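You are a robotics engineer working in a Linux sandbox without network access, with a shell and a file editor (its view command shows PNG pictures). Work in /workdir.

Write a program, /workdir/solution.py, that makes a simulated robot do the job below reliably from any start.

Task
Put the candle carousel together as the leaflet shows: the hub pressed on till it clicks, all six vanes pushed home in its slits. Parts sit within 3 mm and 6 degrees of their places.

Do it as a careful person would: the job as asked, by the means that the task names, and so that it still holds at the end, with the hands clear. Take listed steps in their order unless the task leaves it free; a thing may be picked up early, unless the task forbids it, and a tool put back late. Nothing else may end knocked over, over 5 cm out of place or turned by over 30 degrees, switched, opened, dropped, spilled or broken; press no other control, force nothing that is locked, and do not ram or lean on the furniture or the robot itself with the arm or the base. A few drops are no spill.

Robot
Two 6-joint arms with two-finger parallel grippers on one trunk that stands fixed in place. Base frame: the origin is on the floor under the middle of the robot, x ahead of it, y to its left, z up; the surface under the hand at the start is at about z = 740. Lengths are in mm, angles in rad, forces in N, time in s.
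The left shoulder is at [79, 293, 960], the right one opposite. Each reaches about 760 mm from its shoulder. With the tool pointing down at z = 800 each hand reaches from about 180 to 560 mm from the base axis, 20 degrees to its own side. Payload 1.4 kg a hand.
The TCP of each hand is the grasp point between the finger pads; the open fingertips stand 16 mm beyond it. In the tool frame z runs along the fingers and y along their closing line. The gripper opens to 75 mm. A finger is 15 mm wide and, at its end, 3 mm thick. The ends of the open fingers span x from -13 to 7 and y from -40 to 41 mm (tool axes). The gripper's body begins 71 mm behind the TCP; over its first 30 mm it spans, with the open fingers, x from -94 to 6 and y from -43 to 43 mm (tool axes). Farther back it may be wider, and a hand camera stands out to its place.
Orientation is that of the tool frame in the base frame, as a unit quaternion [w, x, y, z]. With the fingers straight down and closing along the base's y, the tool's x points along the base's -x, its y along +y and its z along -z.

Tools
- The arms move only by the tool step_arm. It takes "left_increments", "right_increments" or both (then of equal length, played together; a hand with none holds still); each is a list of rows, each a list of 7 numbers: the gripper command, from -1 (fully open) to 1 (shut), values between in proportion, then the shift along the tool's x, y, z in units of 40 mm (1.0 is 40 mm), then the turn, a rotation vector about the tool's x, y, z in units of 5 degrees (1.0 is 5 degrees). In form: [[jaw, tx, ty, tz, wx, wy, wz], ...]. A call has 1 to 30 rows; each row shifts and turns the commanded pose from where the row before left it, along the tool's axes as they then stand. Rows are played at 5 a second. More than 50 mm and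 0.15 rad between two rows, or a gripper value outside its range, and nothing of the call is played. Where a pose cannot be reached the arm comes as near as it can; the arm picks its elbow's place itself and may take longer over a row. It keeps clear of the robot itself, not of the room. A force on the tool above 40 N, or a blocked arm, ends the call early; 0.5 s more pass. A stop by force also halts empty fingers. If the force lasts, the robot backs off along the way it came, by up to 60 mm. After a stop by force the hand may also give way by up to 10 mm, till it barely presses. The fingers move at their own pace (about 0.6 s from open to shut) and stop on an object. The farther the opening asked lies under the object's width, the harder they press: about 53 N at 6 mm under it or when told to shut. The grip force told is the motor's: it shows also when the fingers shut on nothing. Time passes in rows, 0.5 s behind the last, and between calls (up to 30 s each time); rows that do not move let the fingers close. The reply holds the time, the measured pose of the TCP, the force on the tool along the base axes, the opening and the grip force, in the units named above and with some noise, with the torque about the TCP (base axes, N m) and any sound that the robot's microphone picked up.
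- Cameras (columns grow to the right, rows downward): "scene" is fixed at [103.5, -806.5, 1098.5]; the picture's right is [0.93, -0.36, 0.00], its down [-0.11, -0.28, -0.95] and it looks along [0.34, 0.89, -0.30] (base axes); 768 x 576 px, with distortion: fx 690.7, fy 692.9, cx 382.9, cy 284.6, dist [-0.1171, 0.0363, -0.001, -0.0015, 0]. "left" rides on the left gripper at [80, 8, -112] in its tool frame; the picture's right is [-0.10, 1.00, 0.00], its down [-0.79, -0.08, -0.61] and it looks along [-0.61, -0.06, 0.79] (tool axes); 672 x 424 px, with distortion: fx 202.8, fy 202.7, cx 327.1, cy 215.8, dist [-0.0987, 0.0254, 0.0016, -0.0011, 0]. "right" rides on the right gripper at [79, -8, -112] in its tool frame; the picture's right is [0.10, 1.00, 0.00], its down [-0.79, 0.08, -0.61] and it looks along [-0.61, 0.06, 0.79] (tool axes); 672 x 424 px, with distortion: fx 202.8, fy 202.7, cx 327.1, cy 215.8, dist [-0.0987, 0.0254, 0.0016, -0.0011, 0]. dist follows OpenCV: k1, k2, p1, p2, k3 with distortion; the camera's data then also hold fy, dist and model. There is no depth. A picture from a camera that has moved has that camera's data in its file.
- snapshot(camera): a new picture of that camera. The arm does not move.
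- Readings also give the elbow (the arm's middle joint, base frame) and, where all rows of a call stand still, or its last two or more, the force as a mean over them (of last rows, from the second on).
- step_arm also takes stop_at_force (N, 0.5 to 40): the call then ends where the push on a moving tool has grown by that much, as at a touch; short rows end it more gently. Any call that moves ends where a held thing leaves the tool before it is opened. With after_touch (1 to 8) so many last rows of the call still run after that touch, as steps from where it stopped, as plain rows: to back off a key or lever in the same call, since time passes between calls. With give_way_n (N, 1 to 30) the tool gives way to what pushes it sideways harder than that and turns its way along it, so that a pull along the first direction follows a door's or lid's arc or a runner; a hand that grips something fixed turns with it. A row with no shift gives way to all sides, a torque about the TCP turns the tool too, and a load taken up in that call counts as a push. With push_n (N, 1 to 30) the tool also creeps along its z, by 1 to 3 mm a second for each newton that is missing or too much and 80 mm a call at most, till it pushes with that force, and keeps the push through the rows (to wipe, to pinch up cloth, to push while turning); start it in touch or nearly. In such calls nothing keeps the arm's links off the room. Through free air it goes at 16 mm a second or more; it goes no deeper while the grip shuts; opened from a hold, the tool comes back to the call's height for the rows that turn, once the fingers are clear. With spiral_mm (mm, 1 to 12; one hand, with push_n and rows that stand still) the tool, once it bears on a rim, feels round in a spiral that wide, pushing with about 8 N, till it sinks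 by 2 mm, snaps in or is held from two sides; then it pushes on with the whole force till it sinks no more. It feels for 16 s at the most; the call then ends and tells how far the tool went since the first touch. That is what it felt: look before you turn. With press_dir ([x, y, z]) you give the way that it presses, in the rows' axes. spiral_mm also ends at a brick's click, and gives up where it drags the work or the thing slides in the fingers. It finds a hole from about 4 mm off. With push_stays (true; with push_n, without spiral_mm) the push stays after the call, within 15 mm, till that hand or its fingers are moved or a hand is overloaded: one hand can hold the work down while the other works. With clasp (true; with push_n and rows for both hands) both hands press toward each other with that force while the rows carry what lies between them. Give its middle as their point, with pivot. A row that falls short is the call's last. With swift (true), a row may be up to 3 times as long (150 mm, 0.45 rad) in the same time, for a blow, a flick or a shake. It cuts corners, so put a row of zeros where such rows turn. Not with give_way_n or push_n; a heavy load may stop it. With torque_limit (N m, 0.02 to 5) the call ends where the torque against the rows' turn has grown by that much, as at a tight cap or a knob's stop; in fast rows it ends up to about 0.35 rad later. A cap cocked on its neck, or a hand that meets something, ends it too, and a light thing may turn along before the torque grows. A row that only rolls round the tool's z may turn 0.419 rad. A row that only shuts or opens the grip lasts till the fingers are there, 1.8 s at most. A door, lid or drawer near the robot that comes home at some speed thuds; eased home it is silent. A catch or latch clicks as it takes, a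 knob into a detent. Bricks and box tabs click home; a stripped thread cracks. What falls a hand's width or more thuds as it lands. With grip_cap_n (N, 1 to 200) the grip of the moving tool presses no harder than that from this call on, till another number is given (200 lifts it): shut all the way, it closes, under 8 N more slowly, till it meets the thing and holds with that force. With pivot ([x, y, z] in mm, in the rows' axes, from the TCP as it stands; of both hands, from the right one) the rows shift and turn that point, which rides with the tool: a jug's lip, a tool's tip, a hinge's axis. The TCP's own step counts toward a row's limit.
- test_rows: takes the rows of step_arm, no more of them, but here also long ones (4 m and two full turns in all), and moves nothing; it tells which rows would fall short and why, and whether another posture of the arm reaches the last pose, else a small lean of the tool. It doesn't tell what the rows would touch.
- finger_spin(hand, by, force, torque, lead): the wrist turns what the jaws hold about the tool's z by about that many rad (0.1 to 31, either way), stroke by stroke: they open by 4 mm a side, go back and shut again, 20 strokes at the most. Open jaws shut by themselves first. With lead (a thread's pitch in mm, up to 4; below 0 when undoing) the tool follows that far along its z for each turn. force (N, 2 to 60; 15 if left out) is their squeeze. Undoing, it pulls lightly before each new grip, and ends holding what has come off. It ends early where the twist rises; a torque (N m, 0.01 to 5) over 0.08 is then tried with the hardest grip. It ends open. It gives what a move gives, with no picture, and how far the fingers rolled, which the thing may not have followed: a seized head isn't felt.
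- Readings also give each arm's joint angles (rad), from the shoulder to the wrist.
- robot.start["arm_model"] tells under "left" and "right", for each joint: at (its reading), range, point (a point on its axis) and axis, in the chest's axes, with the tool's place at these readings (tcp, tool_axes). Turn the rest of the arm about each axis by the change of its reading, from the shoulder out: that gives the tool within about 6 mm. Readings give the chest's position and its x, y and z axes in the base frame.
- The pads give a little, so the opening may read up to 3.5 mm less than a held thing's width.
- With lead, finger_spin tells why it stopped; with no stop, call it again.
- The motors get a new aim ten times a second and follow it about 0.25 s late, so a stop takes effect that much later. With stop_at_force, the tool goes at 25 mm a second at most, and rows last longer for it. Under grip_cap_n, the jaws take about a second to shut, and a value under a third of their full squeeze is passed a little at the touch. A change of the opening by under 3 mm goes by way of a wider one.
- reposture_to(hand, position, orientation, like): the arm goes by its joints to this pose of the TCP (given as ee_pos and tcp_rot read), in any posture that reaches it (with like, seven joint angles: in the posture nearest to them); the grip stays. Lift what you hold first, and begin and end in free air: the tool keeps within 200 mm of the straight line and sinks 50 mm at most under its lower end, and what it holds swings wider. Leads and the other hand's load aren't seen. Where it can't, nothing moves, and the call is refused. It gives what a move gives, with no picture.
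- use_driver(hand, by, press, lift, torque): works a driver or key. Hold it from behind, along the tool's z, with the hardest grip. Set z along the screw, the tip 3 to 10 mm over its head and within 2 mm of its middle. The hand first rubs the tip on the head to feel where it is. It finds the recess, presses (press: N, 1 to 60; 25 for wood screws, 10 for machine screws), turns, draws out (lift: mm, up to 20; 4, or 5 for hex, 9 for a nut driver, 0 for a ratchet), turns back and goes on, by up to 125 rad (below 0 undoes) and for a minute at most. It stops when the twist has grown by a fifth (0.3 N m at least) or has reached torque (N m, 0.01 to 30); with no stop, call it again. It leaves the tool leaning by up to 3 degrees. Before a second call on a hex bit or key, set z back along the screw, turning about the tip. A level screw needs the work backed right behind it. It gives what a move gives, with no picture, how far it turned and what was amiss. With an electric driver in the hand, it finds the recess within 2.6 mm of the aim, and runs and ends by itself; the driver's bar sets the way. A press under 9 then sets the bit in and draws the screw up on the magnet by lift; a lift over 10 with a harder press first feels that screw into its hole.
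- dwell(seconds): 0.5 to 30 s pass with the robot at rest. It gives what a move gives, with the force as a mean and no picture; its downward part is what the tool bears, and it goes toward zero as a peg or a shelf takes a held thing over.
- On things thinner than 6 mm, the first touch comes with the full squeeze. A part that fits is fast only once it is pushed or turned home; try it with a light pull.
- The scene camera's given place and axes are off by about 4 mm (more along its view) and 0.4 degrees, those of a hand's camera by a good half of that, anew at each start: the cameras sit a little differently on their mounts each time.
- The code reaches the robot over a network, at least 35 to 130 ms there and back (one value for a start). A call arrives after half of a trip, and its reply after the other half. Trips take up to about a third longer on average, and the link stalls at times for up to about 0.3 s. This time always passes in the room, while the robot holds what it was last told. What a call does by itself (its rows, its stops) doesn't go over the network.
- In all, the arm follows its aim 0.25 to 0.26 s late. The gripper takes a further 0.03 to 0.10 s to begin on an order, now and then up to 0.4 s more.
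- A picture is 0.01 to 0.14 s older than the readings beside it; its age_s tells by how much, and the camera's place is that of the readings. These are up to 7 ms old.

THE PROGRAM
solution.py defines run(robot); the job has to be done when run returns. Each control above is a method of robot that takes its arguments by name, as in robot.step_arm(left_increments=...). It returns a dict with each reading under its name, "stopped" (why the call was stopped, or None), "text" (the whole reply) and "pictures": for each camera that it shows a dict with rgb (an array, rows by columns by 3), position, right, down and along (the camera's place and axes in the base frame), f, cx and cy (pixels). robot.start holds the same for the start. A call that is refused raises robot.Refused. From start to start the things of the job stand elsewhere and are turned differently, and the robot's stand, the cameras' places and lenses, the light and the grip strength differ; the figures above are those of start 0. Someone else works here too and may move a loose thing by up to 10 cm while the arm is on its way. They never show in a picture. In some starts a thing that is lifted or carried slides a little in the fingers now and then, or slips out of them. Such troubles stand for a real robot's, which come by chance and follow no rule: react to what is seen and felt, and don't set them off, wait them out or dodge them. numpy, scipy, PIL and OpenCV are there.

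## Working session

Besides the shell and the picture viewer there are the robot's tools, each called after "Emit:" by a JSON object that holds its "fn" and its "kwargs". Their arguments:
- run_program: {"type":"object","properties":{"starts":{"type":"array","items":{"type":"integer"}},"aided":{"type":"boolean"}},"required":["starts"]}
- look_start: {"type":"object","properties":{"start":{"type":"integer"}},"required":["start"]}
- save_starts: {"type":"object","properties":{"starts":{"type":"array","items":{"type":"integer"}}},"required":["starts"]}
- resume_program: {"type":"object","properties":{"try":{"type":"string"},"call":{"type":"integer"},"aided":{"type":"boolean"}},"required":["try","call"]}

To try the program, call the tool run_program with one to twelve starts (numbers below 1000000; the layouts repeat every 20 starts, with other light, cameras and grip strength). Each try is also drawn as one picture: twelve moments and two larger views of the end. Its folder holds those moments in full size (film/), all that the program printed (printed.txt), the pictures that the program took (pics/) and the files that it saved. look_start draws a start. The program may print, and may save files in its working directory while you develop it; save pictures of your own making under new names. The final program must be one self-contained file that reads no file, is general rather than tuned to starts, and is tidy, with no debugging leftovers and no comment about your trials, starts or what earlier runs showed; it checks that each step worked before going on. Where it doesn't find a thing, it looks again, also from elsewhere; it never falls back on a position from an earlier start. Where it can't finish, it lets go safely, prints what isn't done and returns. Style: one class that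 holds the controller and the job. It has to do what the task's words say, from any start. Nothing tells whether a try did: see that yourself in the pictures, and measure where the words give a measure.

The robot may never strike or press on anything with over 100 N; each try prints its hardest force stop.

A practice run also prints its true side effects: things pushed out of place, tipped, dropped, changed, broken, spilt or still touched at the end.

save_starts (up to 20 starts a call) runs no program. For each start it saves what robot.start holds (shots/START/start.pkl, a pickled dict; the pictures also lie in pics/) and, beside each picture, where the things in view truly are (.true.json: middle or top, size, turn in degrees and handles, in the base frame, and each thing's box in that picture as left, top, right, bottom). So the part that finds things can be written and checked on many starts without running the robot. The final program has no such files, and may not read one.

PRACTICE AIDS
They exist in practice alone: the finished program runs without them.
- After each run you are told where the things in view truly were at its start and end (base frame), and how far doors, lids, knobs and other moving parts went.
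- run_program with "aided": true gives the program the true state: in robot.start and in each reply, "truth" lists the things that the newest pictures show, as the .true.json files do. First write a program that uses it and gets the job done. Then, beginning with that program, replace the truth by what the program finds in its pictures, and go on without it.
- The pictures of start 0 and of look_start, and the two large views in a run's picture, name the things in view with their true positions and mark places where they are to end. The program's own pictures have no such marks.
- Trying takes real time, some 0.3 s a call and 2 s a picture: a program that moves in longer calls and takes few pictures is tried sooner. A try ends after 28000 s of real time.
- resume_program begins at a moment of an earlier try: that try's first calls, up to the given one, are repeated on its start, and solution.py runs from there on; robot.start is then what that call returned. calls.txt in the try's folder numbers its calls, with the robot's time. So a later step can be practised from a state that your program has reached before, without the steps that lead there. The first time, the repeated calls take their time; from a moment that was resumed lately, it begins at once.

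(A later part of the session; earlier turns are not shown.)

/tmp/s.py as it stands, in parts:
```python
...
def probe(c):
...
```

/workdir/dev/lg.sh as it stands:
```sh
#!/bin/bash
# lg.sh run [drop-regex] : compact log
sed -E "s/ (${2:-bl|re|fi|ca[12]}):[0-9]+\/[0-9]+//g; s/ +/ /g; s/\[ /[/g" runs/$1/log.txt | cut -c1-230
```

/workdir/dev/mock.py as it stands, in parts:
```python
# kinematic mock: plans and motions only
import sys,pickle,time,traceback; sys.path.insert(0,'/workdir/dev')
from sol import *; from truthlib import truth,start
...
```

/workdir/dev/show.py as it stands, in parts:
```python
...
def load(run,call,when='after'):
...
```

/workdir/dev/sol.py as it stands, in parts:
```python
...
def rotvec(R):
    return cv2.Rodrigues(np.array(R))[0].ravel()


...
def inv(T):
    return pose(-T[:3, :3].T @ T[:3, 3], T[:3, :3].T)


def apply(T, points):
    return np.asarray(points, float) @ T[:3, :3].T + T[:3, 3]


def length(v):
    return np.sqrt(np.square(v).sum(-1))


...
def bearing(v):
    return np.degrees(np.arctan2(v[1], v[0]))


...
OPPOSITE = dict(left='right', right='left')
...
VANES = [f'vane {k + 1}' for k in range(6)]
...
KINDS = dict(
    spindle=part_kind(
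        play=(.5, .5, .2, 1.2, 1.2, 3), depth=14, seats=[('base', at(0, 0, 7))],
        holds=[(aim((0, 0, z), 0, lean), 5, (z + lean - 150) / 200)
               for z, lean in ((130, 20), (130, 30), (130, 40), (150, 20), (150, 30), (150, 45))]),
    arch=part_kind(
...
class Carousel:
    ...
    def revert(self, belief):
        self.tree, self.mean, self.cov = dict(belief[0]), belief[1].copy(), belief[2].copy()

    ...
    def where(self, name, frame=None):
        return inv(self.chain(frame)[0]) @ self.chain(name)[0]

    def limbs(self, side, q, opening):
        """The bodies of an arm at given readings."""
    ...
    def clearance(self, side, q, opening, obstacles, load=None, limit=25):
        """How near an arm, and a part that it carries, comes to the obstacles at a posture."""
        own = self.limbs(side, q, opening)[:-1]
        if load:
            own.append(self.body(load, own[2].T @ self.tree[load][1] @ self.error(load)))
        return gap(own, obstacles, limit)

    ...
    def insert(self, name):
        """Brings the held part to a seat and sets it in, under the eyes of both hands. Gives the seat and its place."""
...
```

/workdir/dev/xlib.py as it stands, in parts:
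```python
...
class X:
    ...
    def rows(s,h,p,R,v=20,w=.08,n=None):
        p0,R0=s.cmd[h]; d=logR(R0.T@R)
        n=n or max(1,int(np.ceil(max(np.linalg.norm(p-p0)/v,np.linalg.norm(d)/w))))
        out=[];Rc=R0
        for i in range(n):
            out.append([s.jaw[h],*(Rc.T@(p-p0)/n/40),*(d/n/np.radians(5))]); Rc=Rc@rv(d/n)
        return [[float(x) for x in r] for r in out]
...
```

```bash
cd /workdir; dev/lg.sh 015_start0 'bl|re|fi|ca[12]|ar|ba|sp' | grep -v "steer\|travel\|=====" | sed -n 8,75p | cut -c1-210
```

```text
[396 t558] look r va1:30/91 va2:29/87 va3:27/84 va4:57/92 va5:43/91 va6:24/90 | va1 [214.4 -34.9 22. ] true[-0.8 1.7 -0. ] tilt0
[398 t562] look r va1:28/91 va2:29/84 va3:28/88 va4:71/91 va5:50/91 va6:23/88 | va1 [214.3 -34.9 22. ] true[-0.6 1.7 -0. ] tilt0
[409 t575] look r va1:42/87 va2:34/86 va3:30/91 va4:49/92 va5:33/90 va6:17/91 | va1 [213.1 -33. 53.2] true[0.3 1.8 -0.2] tilt0
[412 t584] look r hu:78/84 va1:42/85 | va1 [85. 23.1 181.1] true[1.9 -0.4 0.9] tilt35
[417 t597] look l hu:131/79 va1:37/85 | va1 [86.4 23.2 181.8] true[-0.6 0.4 -0.8] tilt35
[419 t600] look r hu:79/76 va1:42/85 | va1 [68.2 20. 184.8] true[-0. -0.5 0.2] tilt35
[420 t600] look l hu:133/80 va1:42/88 | va1 [68.5 20. 184.8] true[-0.3 -0.6 0.2] tilt35
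[425 t606] push 11.5/0.7 9.6/0.5 7.4/0.5 5.2/0.3 ar[413 26 824]83/0 va[423 -31 924]-81/35r58.9 hu[413 27 923]-141/0
[426 t606] look r hu:78/75 va1:34/82 | va1 [55.2 15.9 183.6] true[0.2 -0.1 0.4] tilt35
[427 t606] look l hu:125/83 va1:36/85 | va1 [55.8 16. 184. ] true[-0.3 -0.1 0. ] tilt35
[432 t613] push 3.8/0.3 1.8/0.9 0.0/0.4 -1.6/0.5 -3.8/0.7 ar[413 28 825]83/1 va[421 -22 923]-81/36r52.8 hu[412 30 923]-140/2
[434 t618] probe 84 every row is in reach
[436 t694] look l hu:116/81 va3:13/88 | va1 [49.6 16. 184.4] true[0.1 -1.8 -0.4] tilt36
[440 t699] look l hu:133/83 va2:13/89 va3:13/88 | va1 [49.6 16. 184.5] true[0. -1.8 -0.5] tilt36
[445 t706] 47.2 ar[414 27 824]83/0 va[421 -24 924]-82/35r52.5 hu[414 28 924]-142/1
[447 t708] F 3 -2.1 [2.2, -0.1, 0.3] [4.1, 1.1, 0.3] ar[414 27 824]83/0 va[422 -25 923]-82/35r53.6 hu[414 28 923]-142/1
[449 t710] F 6 -3.1 [-0.6, -5.4, -1.5] [-6.5, 6.3, -2.2] ar[414 27 824]83/0 va[422 -24 923]-82/35r52.6 hu[414 28 924]-141/1
[451 t712] F 10 -4.4 [1.7, -7.7, 0.6] [-1.3, 7.6, -1.0] ar[414 27 824]83/0 va[422 -24 924]-82/35r52.6 hu[414 28 924]-141/1
[453 t714] F 14 -5.2 [-0.7, -11.8, 1.3] [-0.2, 11.5, 0.7] ar[414 27 824]83/0 va[422 -24 924]-82/35r52.6 hu[414 28 924]-141/1
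[455 t716] F 18 -6.7 [3.2, -13.5, 1.2] [-0.5, 13.9, -0.5] ar[414 27 824]83/0 va[422 -24 924]-82/35r52.6 hu[414 28 924]-141/1
[457 t718] F 22 -7.3 [-1.2, -18.0, -2.4] [5.3, 13.9, 2.4] ar[414 27 824]83/0 va[422 -24 924]-82/35r52.6 hu[414 28 924]-142/1
[459 t720] F 26 -8.3 [-2.3, -22.2, -1.4] [-1.6, 20.3, -1.3] ar[414 27 824]83/0 va[422 -24 924]-82/35r52.6 hu[414 28 924]-141/1
[461 t722] F 29 -9.3 [1.4, -22.9, 0.2] [-11.1, 25.0, -2.2] ar[414 27 824]83/0 va[422 -24 924]-82/35r52.6 hu[414 28 924]-141/1
[463 t725] F 22 -6.0 [1.5, -15.5, 2.1] [1.8, 13.4, 1.0] ar[414 26 824]84/0 va[422 -26 923]-82/35r53.6 hu[414 27 924]-141/0
[465 t727] F 14 -3.0 [2.6, -8.7, 0.8] [4.3, 7.2, 0.7] ar[414 26 824]84/0 va[422 -26 924]-82/35r52.6 hu[414 26 924]-141/0
[467 t729] F 7 -1.3 [-2.4, -6.8, 0.2] [5.7, 3.1, 0.8] ar[414 26 824]84/0 va[422 -26 923]-82/35r52.6 hu[414 26 924]-141/0
[469 t731] F 2 -0.3 [1.6, -1.7, 1.8] [-6.9, 2.5, 0.7] ar[414 26 824]84/0 va[422 -26 923]-82/35r53.6 hu[414 27 924]-141/0
[471 t733] F 0 0.6 [0.3, 0.3, -0.5] [5.9, -1.0, -0.3] ar[414 26 824]84/0 va[422 -26 923]-81/35r53.6 hu[414 27 923]-141/0
[472 t734] pull 2 ar[414 26 824]84/0 va[422 -26 923]-81/35r52.6 hu[414 26 924]-141/0
[473 t735] pull 4 ar[414 26 824]84/0 va[422 -26 923]-81/35r52.6 hu[414 26 924]-141/0
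[474 t736] pull 6 ar[414 26 824]84/0 va[422 -28 923]-81/35r54.6 hu[414 26 924]-141/0
[475 t737] pull 8 ar[414 26 824]84/0 va[423 -29 923]-81/35r55.7 hu[414 26 924]-141/0
[476 t738] pull 4 ar[414 26 824]84/0 va[423 -29 923]-81/35r55.7 hu[414 26 924]-141/0
[477 t739] pull 1 ar[414 26 824]84/0 va[422 -27 923]-81/35r53.6 hu[414 26 924]-141/0
[484 t753] look r hu:75/76 va1:26/80 | va1 [51.9 14.3 182.1] true[-0.2 0.1 0.9] tilt35
[489 t759] push -0.4/0.3 -1.8/1.2 -3.4/1.1 -3.4/1.1 -7.6/1.2@2 ar[413 29 826]83/3 va[421 -18 925]-81/35r52.8 hu[412 34 925]-139/3
[489 t759] push ar[413 29 826]83/3 va[421 -18 925]-81/35r52.8 hu[412 34 925]-139/3
[493 t764] look r hu:88/80 va1:41/92 | va1 [50.8 16. 179.4] true[0.6 0.4 0.6] tilt35
[494 t764] look l hu:57/87 va1:15/93 | va1 [50.8 16.1 179.4] true[0.6 0.3 0.6] tilt35
[494 t764] DONE vane 1 [0. 0.1 -0.3 4.6 3.3 0.6] ar[414 26 824]83/0 va[424 -27 920]-80/35r53.9 hu[414 26 923]-138/0
[496 t768] look r hu:90/85 va1:69/92 | va1 [51.1 16.2 179.5] true[0.3 0.2 0.5] tilt35
[498 t770] look r hu:97/87 va1:76/92 va2:12/91 | va1 [51. 16.1 179.4] true[0.4 0.3 0.6] tilt35
[503 t778] push -3.6/0.2 ar[414 26 824]83/0 va[426 -24 923]-78/34r53.4 hu[414 28 923]-137/1
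[504 t781] swing ar[413 26 824]83/1 va[448 -11 924]-47/34r53.0 hu[411 27 924]-105/1
[505 t782] push -5.0/0.8 ar[413 26 824]83/1 va[448 -11 923]-47/34r53.0 hu[411 27 923]-105/1
[509 t786] look r hu:96/89 va1:69/90 va2:49/89 va3:27/90 | va1 [34.2 41.4 179.3] true[0. 0.1 0.7] tilt35
[510 t786] look l hu:58/80 | va1 [34.3 41.5 179.5] true[-0.1 -0.1 0.5] tilt35
[510 t786] DONE vane 1 [0. 0.1 0.3 4.3 3.4 -0.3] ar[414 26 824]83/0 va[451 -13 920]-47/35r53.1 hu[415 26 923]-105/0
[512 t794] look r va2:58/91 va3:59/92 va4:54/62 va5:75/88 va6:46/90 | va2 [219.2 27.7 22. ] true[-1.2 2.1 -0. ] tilt0
[514 t796] look r va2:63/88 va3:43/90 va4:60/66 va5:65/89 va6:47/91 | va2 [219.2 27.7 22. ] true[-1.2 2.1 -0. ] tilt0
[520 t805] look r va2:77/89 va3:57/92 va4:58/66 va5:64/89 va6:47/88 | va2 [219.1 27.6 50.6] true[-1.1 2.2 0.4] tilt0
[522 t810] look r hu:50/75 va1:24/93 va2:74/93 va3:34/91 | va2 [85.2 -16.9 182.2] true[0.5 0.2 0.8] tilt35
[527 t822] look l hu:99/88 va1:26/93 va2:14/79 va3:15/91 va6:12/89 | va2 [85.6 -17.5 182.8] true[0. 0.9 -0.8] tilt35
[529 t824] look r hu:55/67 va1:34/93 va2:83/89 va3:29/90 | va2 [69.9 -9.4 183.2] true[-0.4 0.8 -0.2] tilt35
[530 t824] look l hu:98/88 va1:27/93 va2:15/74 va3:16/92 va6:12/45 | va2 [70. -9.4 183.2] true[-0.4 0.8 -0.2] tilt35
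[540 t836] push 11.4/2.5 9.5/1.8 7.8/1.3 5.3/1.0 ar[415 27 825]83/1 va[453 -10 920]-48/34r53.1 va[401 -31 924]-105/35r62.1 hu[417 29 923]-106/2
[541 t836] look r hu:63/77 va1:36/93 va2:74/91 va3:23/90 | va2 [58.2 -6.9 183.8] true[-0. 1. 0.2] tilt35
[542 t836] look l hu:98/88 va1:27/93 va2:13/58 va3:16/91 | va2 [58.3 -6.8 183.8] true[-0.2 0.9 0.2] tilt35
[545 t840] look r hu:61/75 va1:32/93 va2:79/91 va3:29/90 | va2 [68.8 -12. 184.7] true[-0. 1.3 0.3] tilt34
[546 t840] look l hu:98/89 va1:27/93 va2:15/71 va3:16/91 va6:12/47 | va2 [68.9 -12. 184.9] true[-0.1 1.3 0.1] tilt34
[552 t848] push 11.4/0.4 9.2/0.1 7.1/0.7 5.3/1.2 ar[415 26 824]84/1 va[452 -13 919]-49/35r53.8 va[400 -30 923]-106/34r59.2 hu[416 27 923]-106/1
[553 t848] look r hu:64/78 va1:38/93 va2:69/89 va3:24/88 | va2 [57.3 -7.5 183.3] true[-0. 0.5 -0.3] tilt34
[554 t848] look l hu:96/90 va1:27/93 va3:16/78 | va2 [57.5 -7.7 183.5] true[-0.2 0.6 -0.5] tilt34
[558 t853] push 2.8/0.7 -0.5/0.3 -3.0/0.5 -4.0/0.4 ar[415 27 825]84/1 va[452 -9 920]-49/34r53.1 va[402 -21 923]-105/34r52.9 hu[416 30 923]-106/2
[559 t858] swing ar[414 26 824]83/0 va[467 35 920]9/35r52.6 va[450 -13 924]-47/33r53.2 hu[415 27 923]-49/0
[561 t860] push -0.1/0.4 -4.3/0.2@2 ar[414 27 825]83/1 va[465 38 920]9/34r52.8 va[449 -10 923]-46/33r53.1 hu[413 29 923]-48/1
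[565 t865] look r hu:94/88 va1:30/93 va2:66/91 va3:25/91 | va2 [34.8 42.5 179.4] true[0.1 1. 0.6] tilt35
[566 t865] look l hu:97/90 va1:49/92 va2:26/93 va3:16/91 va4:13/90 va5:12/88 | va2 [34.7 43. 179.6] true[0.2 0.6 0.4] tilt35
```

View /workdir/runs/015_start0/film.png

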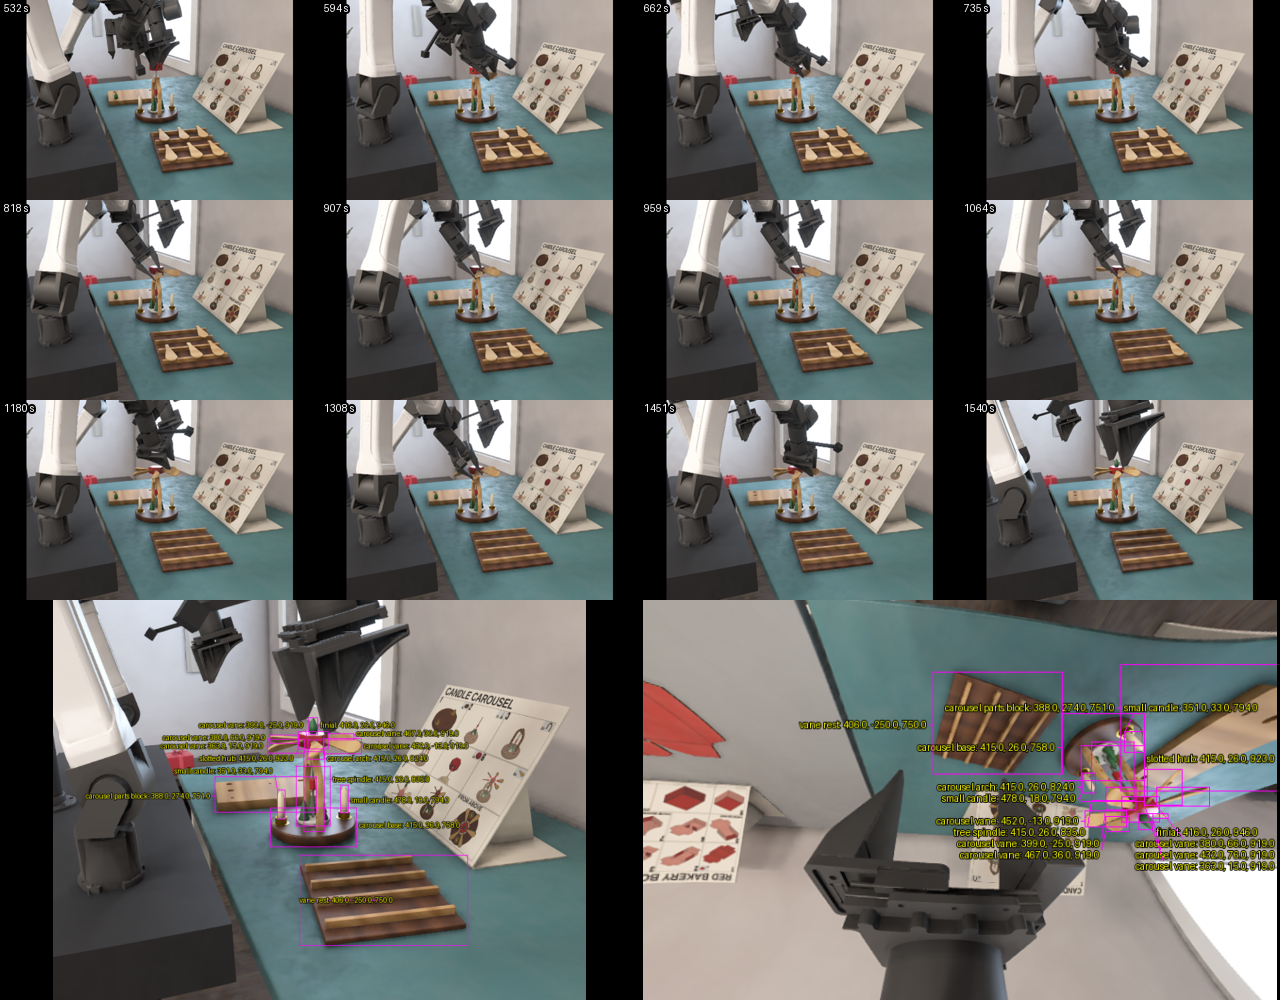

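```bash
cd /workdir; grep -h "DONE\|insp\|TROUBLE\|NOTE\|  push\|=====" runs/015_start0/log.txt | sed -E 's/ +/ /g; s/\[ /[/g; s/ (ar|va|hu|fi)\[.*//' | awk -F'[[ ]' '$2>566' | cut -c1-150 | grep -v "== finish\|== place"; cat runs/015_start0/printed.txt
```

```text
[595 t912] push 11.3/0.2 9.5/0.6 7.0/0.3 4.7/0.7
[602 t919] push 2.3/1.3 0.8/0.7 -1.0/0.9 -2.5/0.6 -5.1/0.6
[604 t925] push -4.9/0.9
[609 t930] DONE vane 3 [0. 0.2 0.7 4.1 2.8 -0.1]
[609 t930] ===== pick vane 4 real 880
[635 t969] push 11.6/0.8 9.2/0.1 7.1/0.4 5.5/0.4
[646 t980] push 4.8/0.6 3.4/0.3 1.8/0.6 -0.4/0.7 -1.9/0.4 -3.2/0.5 -3.4/0.4 -5.2/0.9@2 -4.2/0.6
[648 t986] push -4.4/3.4
[656 t995] NOTDONE vane 4 [0.1 0. 1.7 4.6 3. 0.3]
[656 t995] ===== pick vane 4 real 1011
[671 t1014] push -0.4/1.3 -1.9/1.3 -3.9/1.6
[673 t1017] push -3.4/1.2
[678 t1021] DONE vane 4 [0.1 0.1 1.4 4.9 3. -0.1]
[678 t1021] ===== pick vane 5 real 1060
[712 t1072] push 11.0/0.4 8.5/1.1 5.5/0.7
[728 t1088] push 12.8/1.0 10.9/0.6 8.8/0.1 6.8/0.7 5.4/0.4
[734 t1094] push 3.1/1.1 0.2/1.7 -2.4/0.6 -4.4/0.5
[736 t1100] push -5.4/1.2
[741 t1104] DONE vane 5 [0.1 0. 1.1 3.9 2.8 0.2]
[741 t1104] ===== pick vane 6 real 1239
[776 t1158] push 13.9/1.3 11.7/0.9 9.2/0.8 7.2/0.8 5.3/1.1
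[783 t1165] push 2.9/0.8 1.2/1.2 -1.0/1.2 -3.2/1.0 -4.6/1.4
[787 t1173] push -2.9/2.4 -3.4/1.7 -2.7/1.6
[792 t1178] DONE vane 6 [-0.1 0.1 0.3 0.1 2.9 0.4]
[792 t1178] ===== pick vane 1 real 1388
[801 t1196] push -3.7/0.8
[805 t1204] push -0.6/2.3 -1.6/2.4 -3.3/1.6
[813 t1212] DONE vane 1 [0.1 0. -0.1 1.8 3.2 0.3]
[813 t1212] ===== pick vane 2 real 1454
[823 t1233] push -2.8/0.5 -6.7/1.5
[826 t1240] push 1.1/0.3 -3.8/1.0@2
[834 t1248] DONE vane 2 [0. 0.1 -0.3 2.8 3.2 0.2]
[834 t1248] ===== pick vane 3 real 1515
[848 t1272] push -1.4/0.7 -3.6/0.9
[851 t1279] push -0.1/1.7 -5.5/3.2@2
[856 t1284] DONE vane 3 [0. 0. 0.6 3.5 3.1 0.3]
[856 t1284] ===== pick vane 4 real 1580
[872 t1311] push -1.3/0.5 -4.4/1.2
[880 t1319] DONE vane 4 [0. 0.1 0.1 3.7 2.9 0.6]
[880 t1319] ===== pick finial real 1632
[921 t1391] push 6.7/1.2 3.3/1.0 0.8/1.5 0.1/1.5 0.1/1.4 -0.6/1.3@2 -0.7/1.2@2 -1.0/0.9@4 0.9/0.8 
[928 t1398] push 0.9/1.7 -0.0/0.5@2 -0.0/0.5@2 -0.3/1.0@4 2.4/1.4 
[935 t1406] DONE finial [0. -0. 0.5 0.2 0.5 -0. ]
[935 t1406] ===== inspect real 1794
[941 t1426] insp spindle [0.1 0.1 -0.1 -0.7 -0.3 156.3]
[941 t1426] insp arch [0.1 -0. -0.1 0.3 0.2 -0.1]
[941 t1426] insp candle 1 [-0.5 -0.4 0.1 0.2 0.1 1. ]
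[941 t1426] insp candle 2 [0.3 -0.8 -0.7 -0.8 0. -0.6]
[941 t1426] insp hub [0.2 -0. 0.3 -0. 0.1 0.5]
[941 t1426] insp vane 1 [-0.1 -0.1 0.7 2.8 3.2 0.4]
[941 t1426] insp vane 2 [-0.2 0. 0.1 3.9 3.3 0. ]
[941 t1426] insp vane 3 [-0.2 0.6 1.7 4.9 4. -0.8]
[941 t1426] insp vane 4 [-0.2 0.6 0.8 4.6 3.6 0.6]
[941 t1426] insp vane 5 [-0.3 0.8 1.9 5.3 4. -0.2]
[941 t1426] insp vane 6 [0.3 -0.2 0.8 3.7 3. 0.8]
[941 t1426] insp finial [0. -0. 0.3 -0.1 0.2 -0. ]
[941 t1426] ===== pick vane 3 real 1813
[954 t1448] push -0.3/2.9 -1.4/3.1 -2.4/2.7 -3.4/2.4 -3.5/2.4 -2.8/2.2
[956 t1450] push -3.9/0.9
[961 t1455] DONE vane 3 [0. 0.1 0.2 4.8 3.6 0.2]
[961 t1455] ===== pick vane 4 real 1868
[974 t1475] push -1.7/1.3 -3.7/1.0
[977 t1482] push 1.3/0.1 -4.0/1.8@2
[985 t1490] DONE vane 4 [0. -0. 0.4 1.4 4.2 0.2]
[985 t1490] ===== pick vane 5 real 1927
[996 t1511] push -1.9/1.6 -5.7/0.9
[1001 t1516] DONE vane 5 [-0. 0.1 0.2 3.6 3.7 0.5]
[1001 t1516] ===== inspect real 1968
[1007 t1535] insp spindle [0.1 0. -0.1 0.4 -0.4 -146. ]
[1007 t1535] insp arch [-0. -0.1 -0.2 0.3 0.1 -0.1]
[1007 t1535] insp candle 1 [-0.4 -0.4 0. 0. -0.1 1. ]
[1007 t1535] insp candle 2 [0.2 -0.7 -0.5 -0.8 -0.1 -0.5]
[1007 t1535] insp hub [0.2 -0.2 0.3 0. 0.1 0.5]
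[1007 t1535] insp vane 1 [0. 0.1 0.8 5.5 3.3 0.5]
[1007 t1535] insp vane 2 [-0.3 -0.1 1. 5.2 3.6 0.1]
[1007 t1535] insp vane 3 [-0.1 0.3 0. 5.1 3.4 -1.1]
[1007 t1535] insp vane 4 [0. 0.1 1.2 2.6 4.2 -0.9]
[1007 t1535] insp vane 5 [0. 0.3 0.8 4.1 3.9 0.8]
[1007 t1535] insp vane 6 [-0.1 0.3 1.1 5.5 3.4 0.1]
[1007 t1535] insp finial [0.2 -0. 0.1 0. 0.1 0.1]
[1008 t1540] ===== end real 1993
calls 1008 sim 1540.3 real 1993
```

```bash
cd /workdir; export OMP_NUM_THREADS=1; python3 - <<'E'
import sys,pickle,glob; sys.path.insert(0,'/workdir/dev')
from sol import *; import show
np.set_printoptions(precision=1,suppress=True,linewidth=200)
c=show.ck('runs/015_start0/ck_1008_end.pkl'); last={}; rows=[]
for f in sorted(glob.glob('runs/015_start0/lk_*.pkl')):
    d=pickle.load(open(f,'rb')); c.revert(d['after']); c.arms=d['arms']; T=d['truth']
    H=[t for t in T if t['name'].endswith('hub')]
    if not H: continue
    H=H[0]
    for n in VANES:
        if c.tree[n][0]=='hub':
            e=apply(c.where(n),[0,0,41.5]); V=[t for t in T if t['name'].endswith('vane') and length(t['centre']-e)<12]
            if V:
                v=V[0]; p=np.array(v['centre'])-H['centre']; key=(tuple(v['centre']),tuple(H['centre']))
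                m=inv(c.where('hub')@c.tree[n][1]@inv(KINDS['vane'].droop))@c.where(n)
                if last.get(n)!=key: rows.append((int(n[-1]),int(f[-8:-4]),length(p[:2]),p[2],(v['yaw']-H['yaw']+30)%60-30,(bearing(p)-H['yaw']+30)%60-30,m[2,3],*np.degrees(rotvec(m[:3,:3]))[:2],v['tilt']))
                last[n]=key
R=np.array(rows)
for k in range(1,7):
    r=R[R[:,0]==k]; print(k,len(r),'r',r[:,2],'\n   dz',r[:,3].mean().round(2),'yaw',r[:,4].astype(int),'\n   est out',r[:,6])
print('mean r,dz,yaw,brg,out,rx,ry,tilt',R[:,2:].mean(0).round(2).tolist()); print(V[0])
E
python3 - <<'E'
import pickle,sys; sys.path.insert(0,'/workdir/dev')
from sol import *; import show, glob
P=pickle.load(open('/workdir/runs/015_start0/probe.pkl','rb'))
from collections import Counter
import re
print(Counter(re.sub(r'[-\d.]+','N',t)[:200] for _,t in P['out']).most_common(6))
E
```

```text
1 27 r [53.9 53.1 53.1 53.8 53.1 53.8 53.  53.5 54.1 53.8 53.7 53.7 54.5 53.8 53.8 53.4 53.4 53.5 53.1 53.2 52.8 53.9 54.1 53.9 52.9 53.2 53.2] 
   dz -3.48 yaw [-2 -2 -2 -2 -2 -3 -2 -2 -2 -2 -3 -2 -3 -2 -2 -3 -2 -2  1 -2 -2 -2 -2 -2 -3 -3 -3] 
   est out [-0.6  0.1  0.7  0.7  0.7  0.8  0.7  0.6  0.8  0.9  0.8  0.8  0.8  0.8  0.8  0.8  0.8  0.9 -0.7  0.1  0.3  0.5  0.5  0.5  0.7  0.7  0.7]
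2 20 r [53.8 53.2 53.2 53.  54.1 53.6 52.9 53.2 53.5 53.8 53.1 53.8 53.1 53.8 53.2 52.9 53.9 52.6 53.1 52.8] 
   dz -4.1 yaw [ 0  0 -2 -3 -2 -2 -2 -2 -2 -3 -2 -2 -2 -1 -2 -2 -2 -3 -3 -3] 
   est out [ 0.3  0.7  0.6  0.6  0.6  0.7  0.9  0.9  0.9  0.9  0.9  0.9  0.9 -0.4  0.   0.1  0.2  0.5  0.5  0.6]
3 17 r [53.2 52.5 53.6 52.9 52.6 53.4 53.2 53.5 53.5 54.  53.9 54.4 53.8 53.7 53.  53.  53. ] 
   dz -4.65 yaw [-2 -3 -2 -3 -3 -2 -3 -3 -2 -2 -2 -2 -1 -3 -3 -3 -3] 
   est out [ 0.4  0.9  0.8  0.8  0.8  0.8  0.8  0.8  1.   1.   1.   1.  -0.3  1.   0.1  0.4  0.4]
4 16 r [53.8 53.7 53.8 53.8 53.8 53.8 54.3 54.3 53.9 54.7 54.3 54.7 52.9 53.2 53.8 53.8] 
   dz -4.38 yaw [-2 -3 -3 -3 -3 -3 -3 -2 -2 -2 -2 -2 -2 -3  2  0] 
   est out [ 1.3  1.2  1.6  1.6  1.6  1.7  1.6  1.6  1.6  1.7  1.7  1.7 -0.5  0.8  0.3  0.8]
5 11 r [53.8 53.8 53.6 54.1 53.8 54.1 54.6 53.6 54.6 54.7 53.5] 
   dz -3.91 yaw [-2 -2 -2 -2 -2 -2 -2 -3 -3 -3 -1] 
   est out [ 0.4  1.1  1.   1.   1.1  1.1  1.2  1.4  1.5  2.  -0.1]
6 9 r [53.2 53.2 52.5 52.4 53.7 53.  53.7 53.2 53.2] 
   dz -3.56 yaw [ 2 -1 -2 -2 -2 -2 -3 -3 -3] 
   est out [-0.4  0.2  0.2  0.4  0.4  0.6  0.8  0.9  0.9]
mean r,dz,yaw,brg,out,rx,ry,tilt [53.52, -4.0, -2.13, -1.35, 0.74, 4.1, 3.28, 35.41]
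{'name': 'carousel vane', 'centre': [363.0, 15.0, 919.0], 'size': [83.0, 32.0, 4.0], 'yaw': -170.0, 'tilt': 35, 'foot_top_z': [904.0, 934.0]}
[('every row is in reach', 84)]
```

```bash
cd /workdir; export OMP_NUM_THREADS=1; python3 - <<'E'
import sys,pickle,glob; sys.path.insert(0,'/workdir/dev')
from sol import *; import show
for run in ('015_start0','007_start13','007_start18','007_start1','011_start0'):
    c=show.ck(sorted(glob.glob(f'runs/{run}/ck_*.pkl'))[-1]); r=pickle.load(open(f'runs/{run}/rec.pkl','rb')); q={}; out=[]
    for d in r:
        o=OPPOSITE[d['side']]
        if o in q and (len(d['path'])>3 or d['call']%5==0):
            L=c.limbs(o,q[o],50); out.append((round(min(c.clearance(d['side'],p,50,L,None,60) for p in d['path'][::-2])),d['call']))
        q[d['side']]=d['q']
    print(run,sorted(out)[:12])
E
grep -rhi "short\|reach" runs/00[2-6]*/printed.txt | cut -c1-300 | head
```

```text
015_start0 [(21, 455), (21, 460), (22, 442), (22, 465), (24, 450), (24, 470), (29, 475), (29, 482), (35, 600), (36, 430), (36, 645), (37, 434)]
007_start13 [(25, 190), (26, 195), (26, 200), (26, 205), (26, 210), (26, 218), (30, 308), (32, 176), (34, 221), (39, 351), (40, 340), (40, 345)]
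007_start18 [(43, 35), (43, 60), (43, 90), (43, 95), (43, 115), (43, 120), (43, 125), (43, 135), (44, 28), (44, 40), (44, 70), (45, 45)]
007_start1 [(39, 24), (39, 26), (39, 30), (39, 40), (39, 50), (39, 55), (39, 63), (40, 45), (45, 230), (45, 251), (45, 292), (46, 173)]
011_start0 [(21, 465), (22, 450), (22, 455), (22, 460), (22, 470), (23, 445), (25, 476), (29, 435), (29, 440), (43, 424), (43, 478), (60, 393)]
```

```bash
cd /workdir; wc -l src/*.py dev/*.py; ls runs
```

```text
   269 src/1_geometry.py
   172 src/2_vision.py
    72 src/3_kit.py
   266 src/4_state.py
   162 src/5_move.py
   313 src/6_job.py
    76 dev/ba.py
     9 dev/build.py
    40 dev/cal2.py
    45 dev/calib.py
    20 dev/e1.py
    31 dev/e2.py
    22 dev/e3.py
    22 dev/err2.py
    38 dev/errmodel.py
    34 dev/fingers.py
   228 dev/geo.py
    97 dev/hooks.py
    27 dev/kin0.py
    44 dev/mock.py
    15 dev/mont.py
    15 dev/ortho.py
    16 dev/reach.py
     4 dev/resume.py
    37 dev/show.py
    13 dev/show1.py
    22 dev/show2.py
  1254 dev/sol.py
    25 dev/stiff.py
    16 dev/sub.py
    24 dev/t1.py
    10 dev/truthlib.py
    13 dev/watchdog.py
    52 dev/x2.py
    46 dev/xlib.py
  3549 total
002_start0
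003_start0
003_start13
003_start7
004_start0
005_start0
006_start0
007_start0
007_start1
007_start13
007_start18
008_start0
009_start0
010_start0
011_start0
012_start0
013_start0
014_start0
015_start0
```

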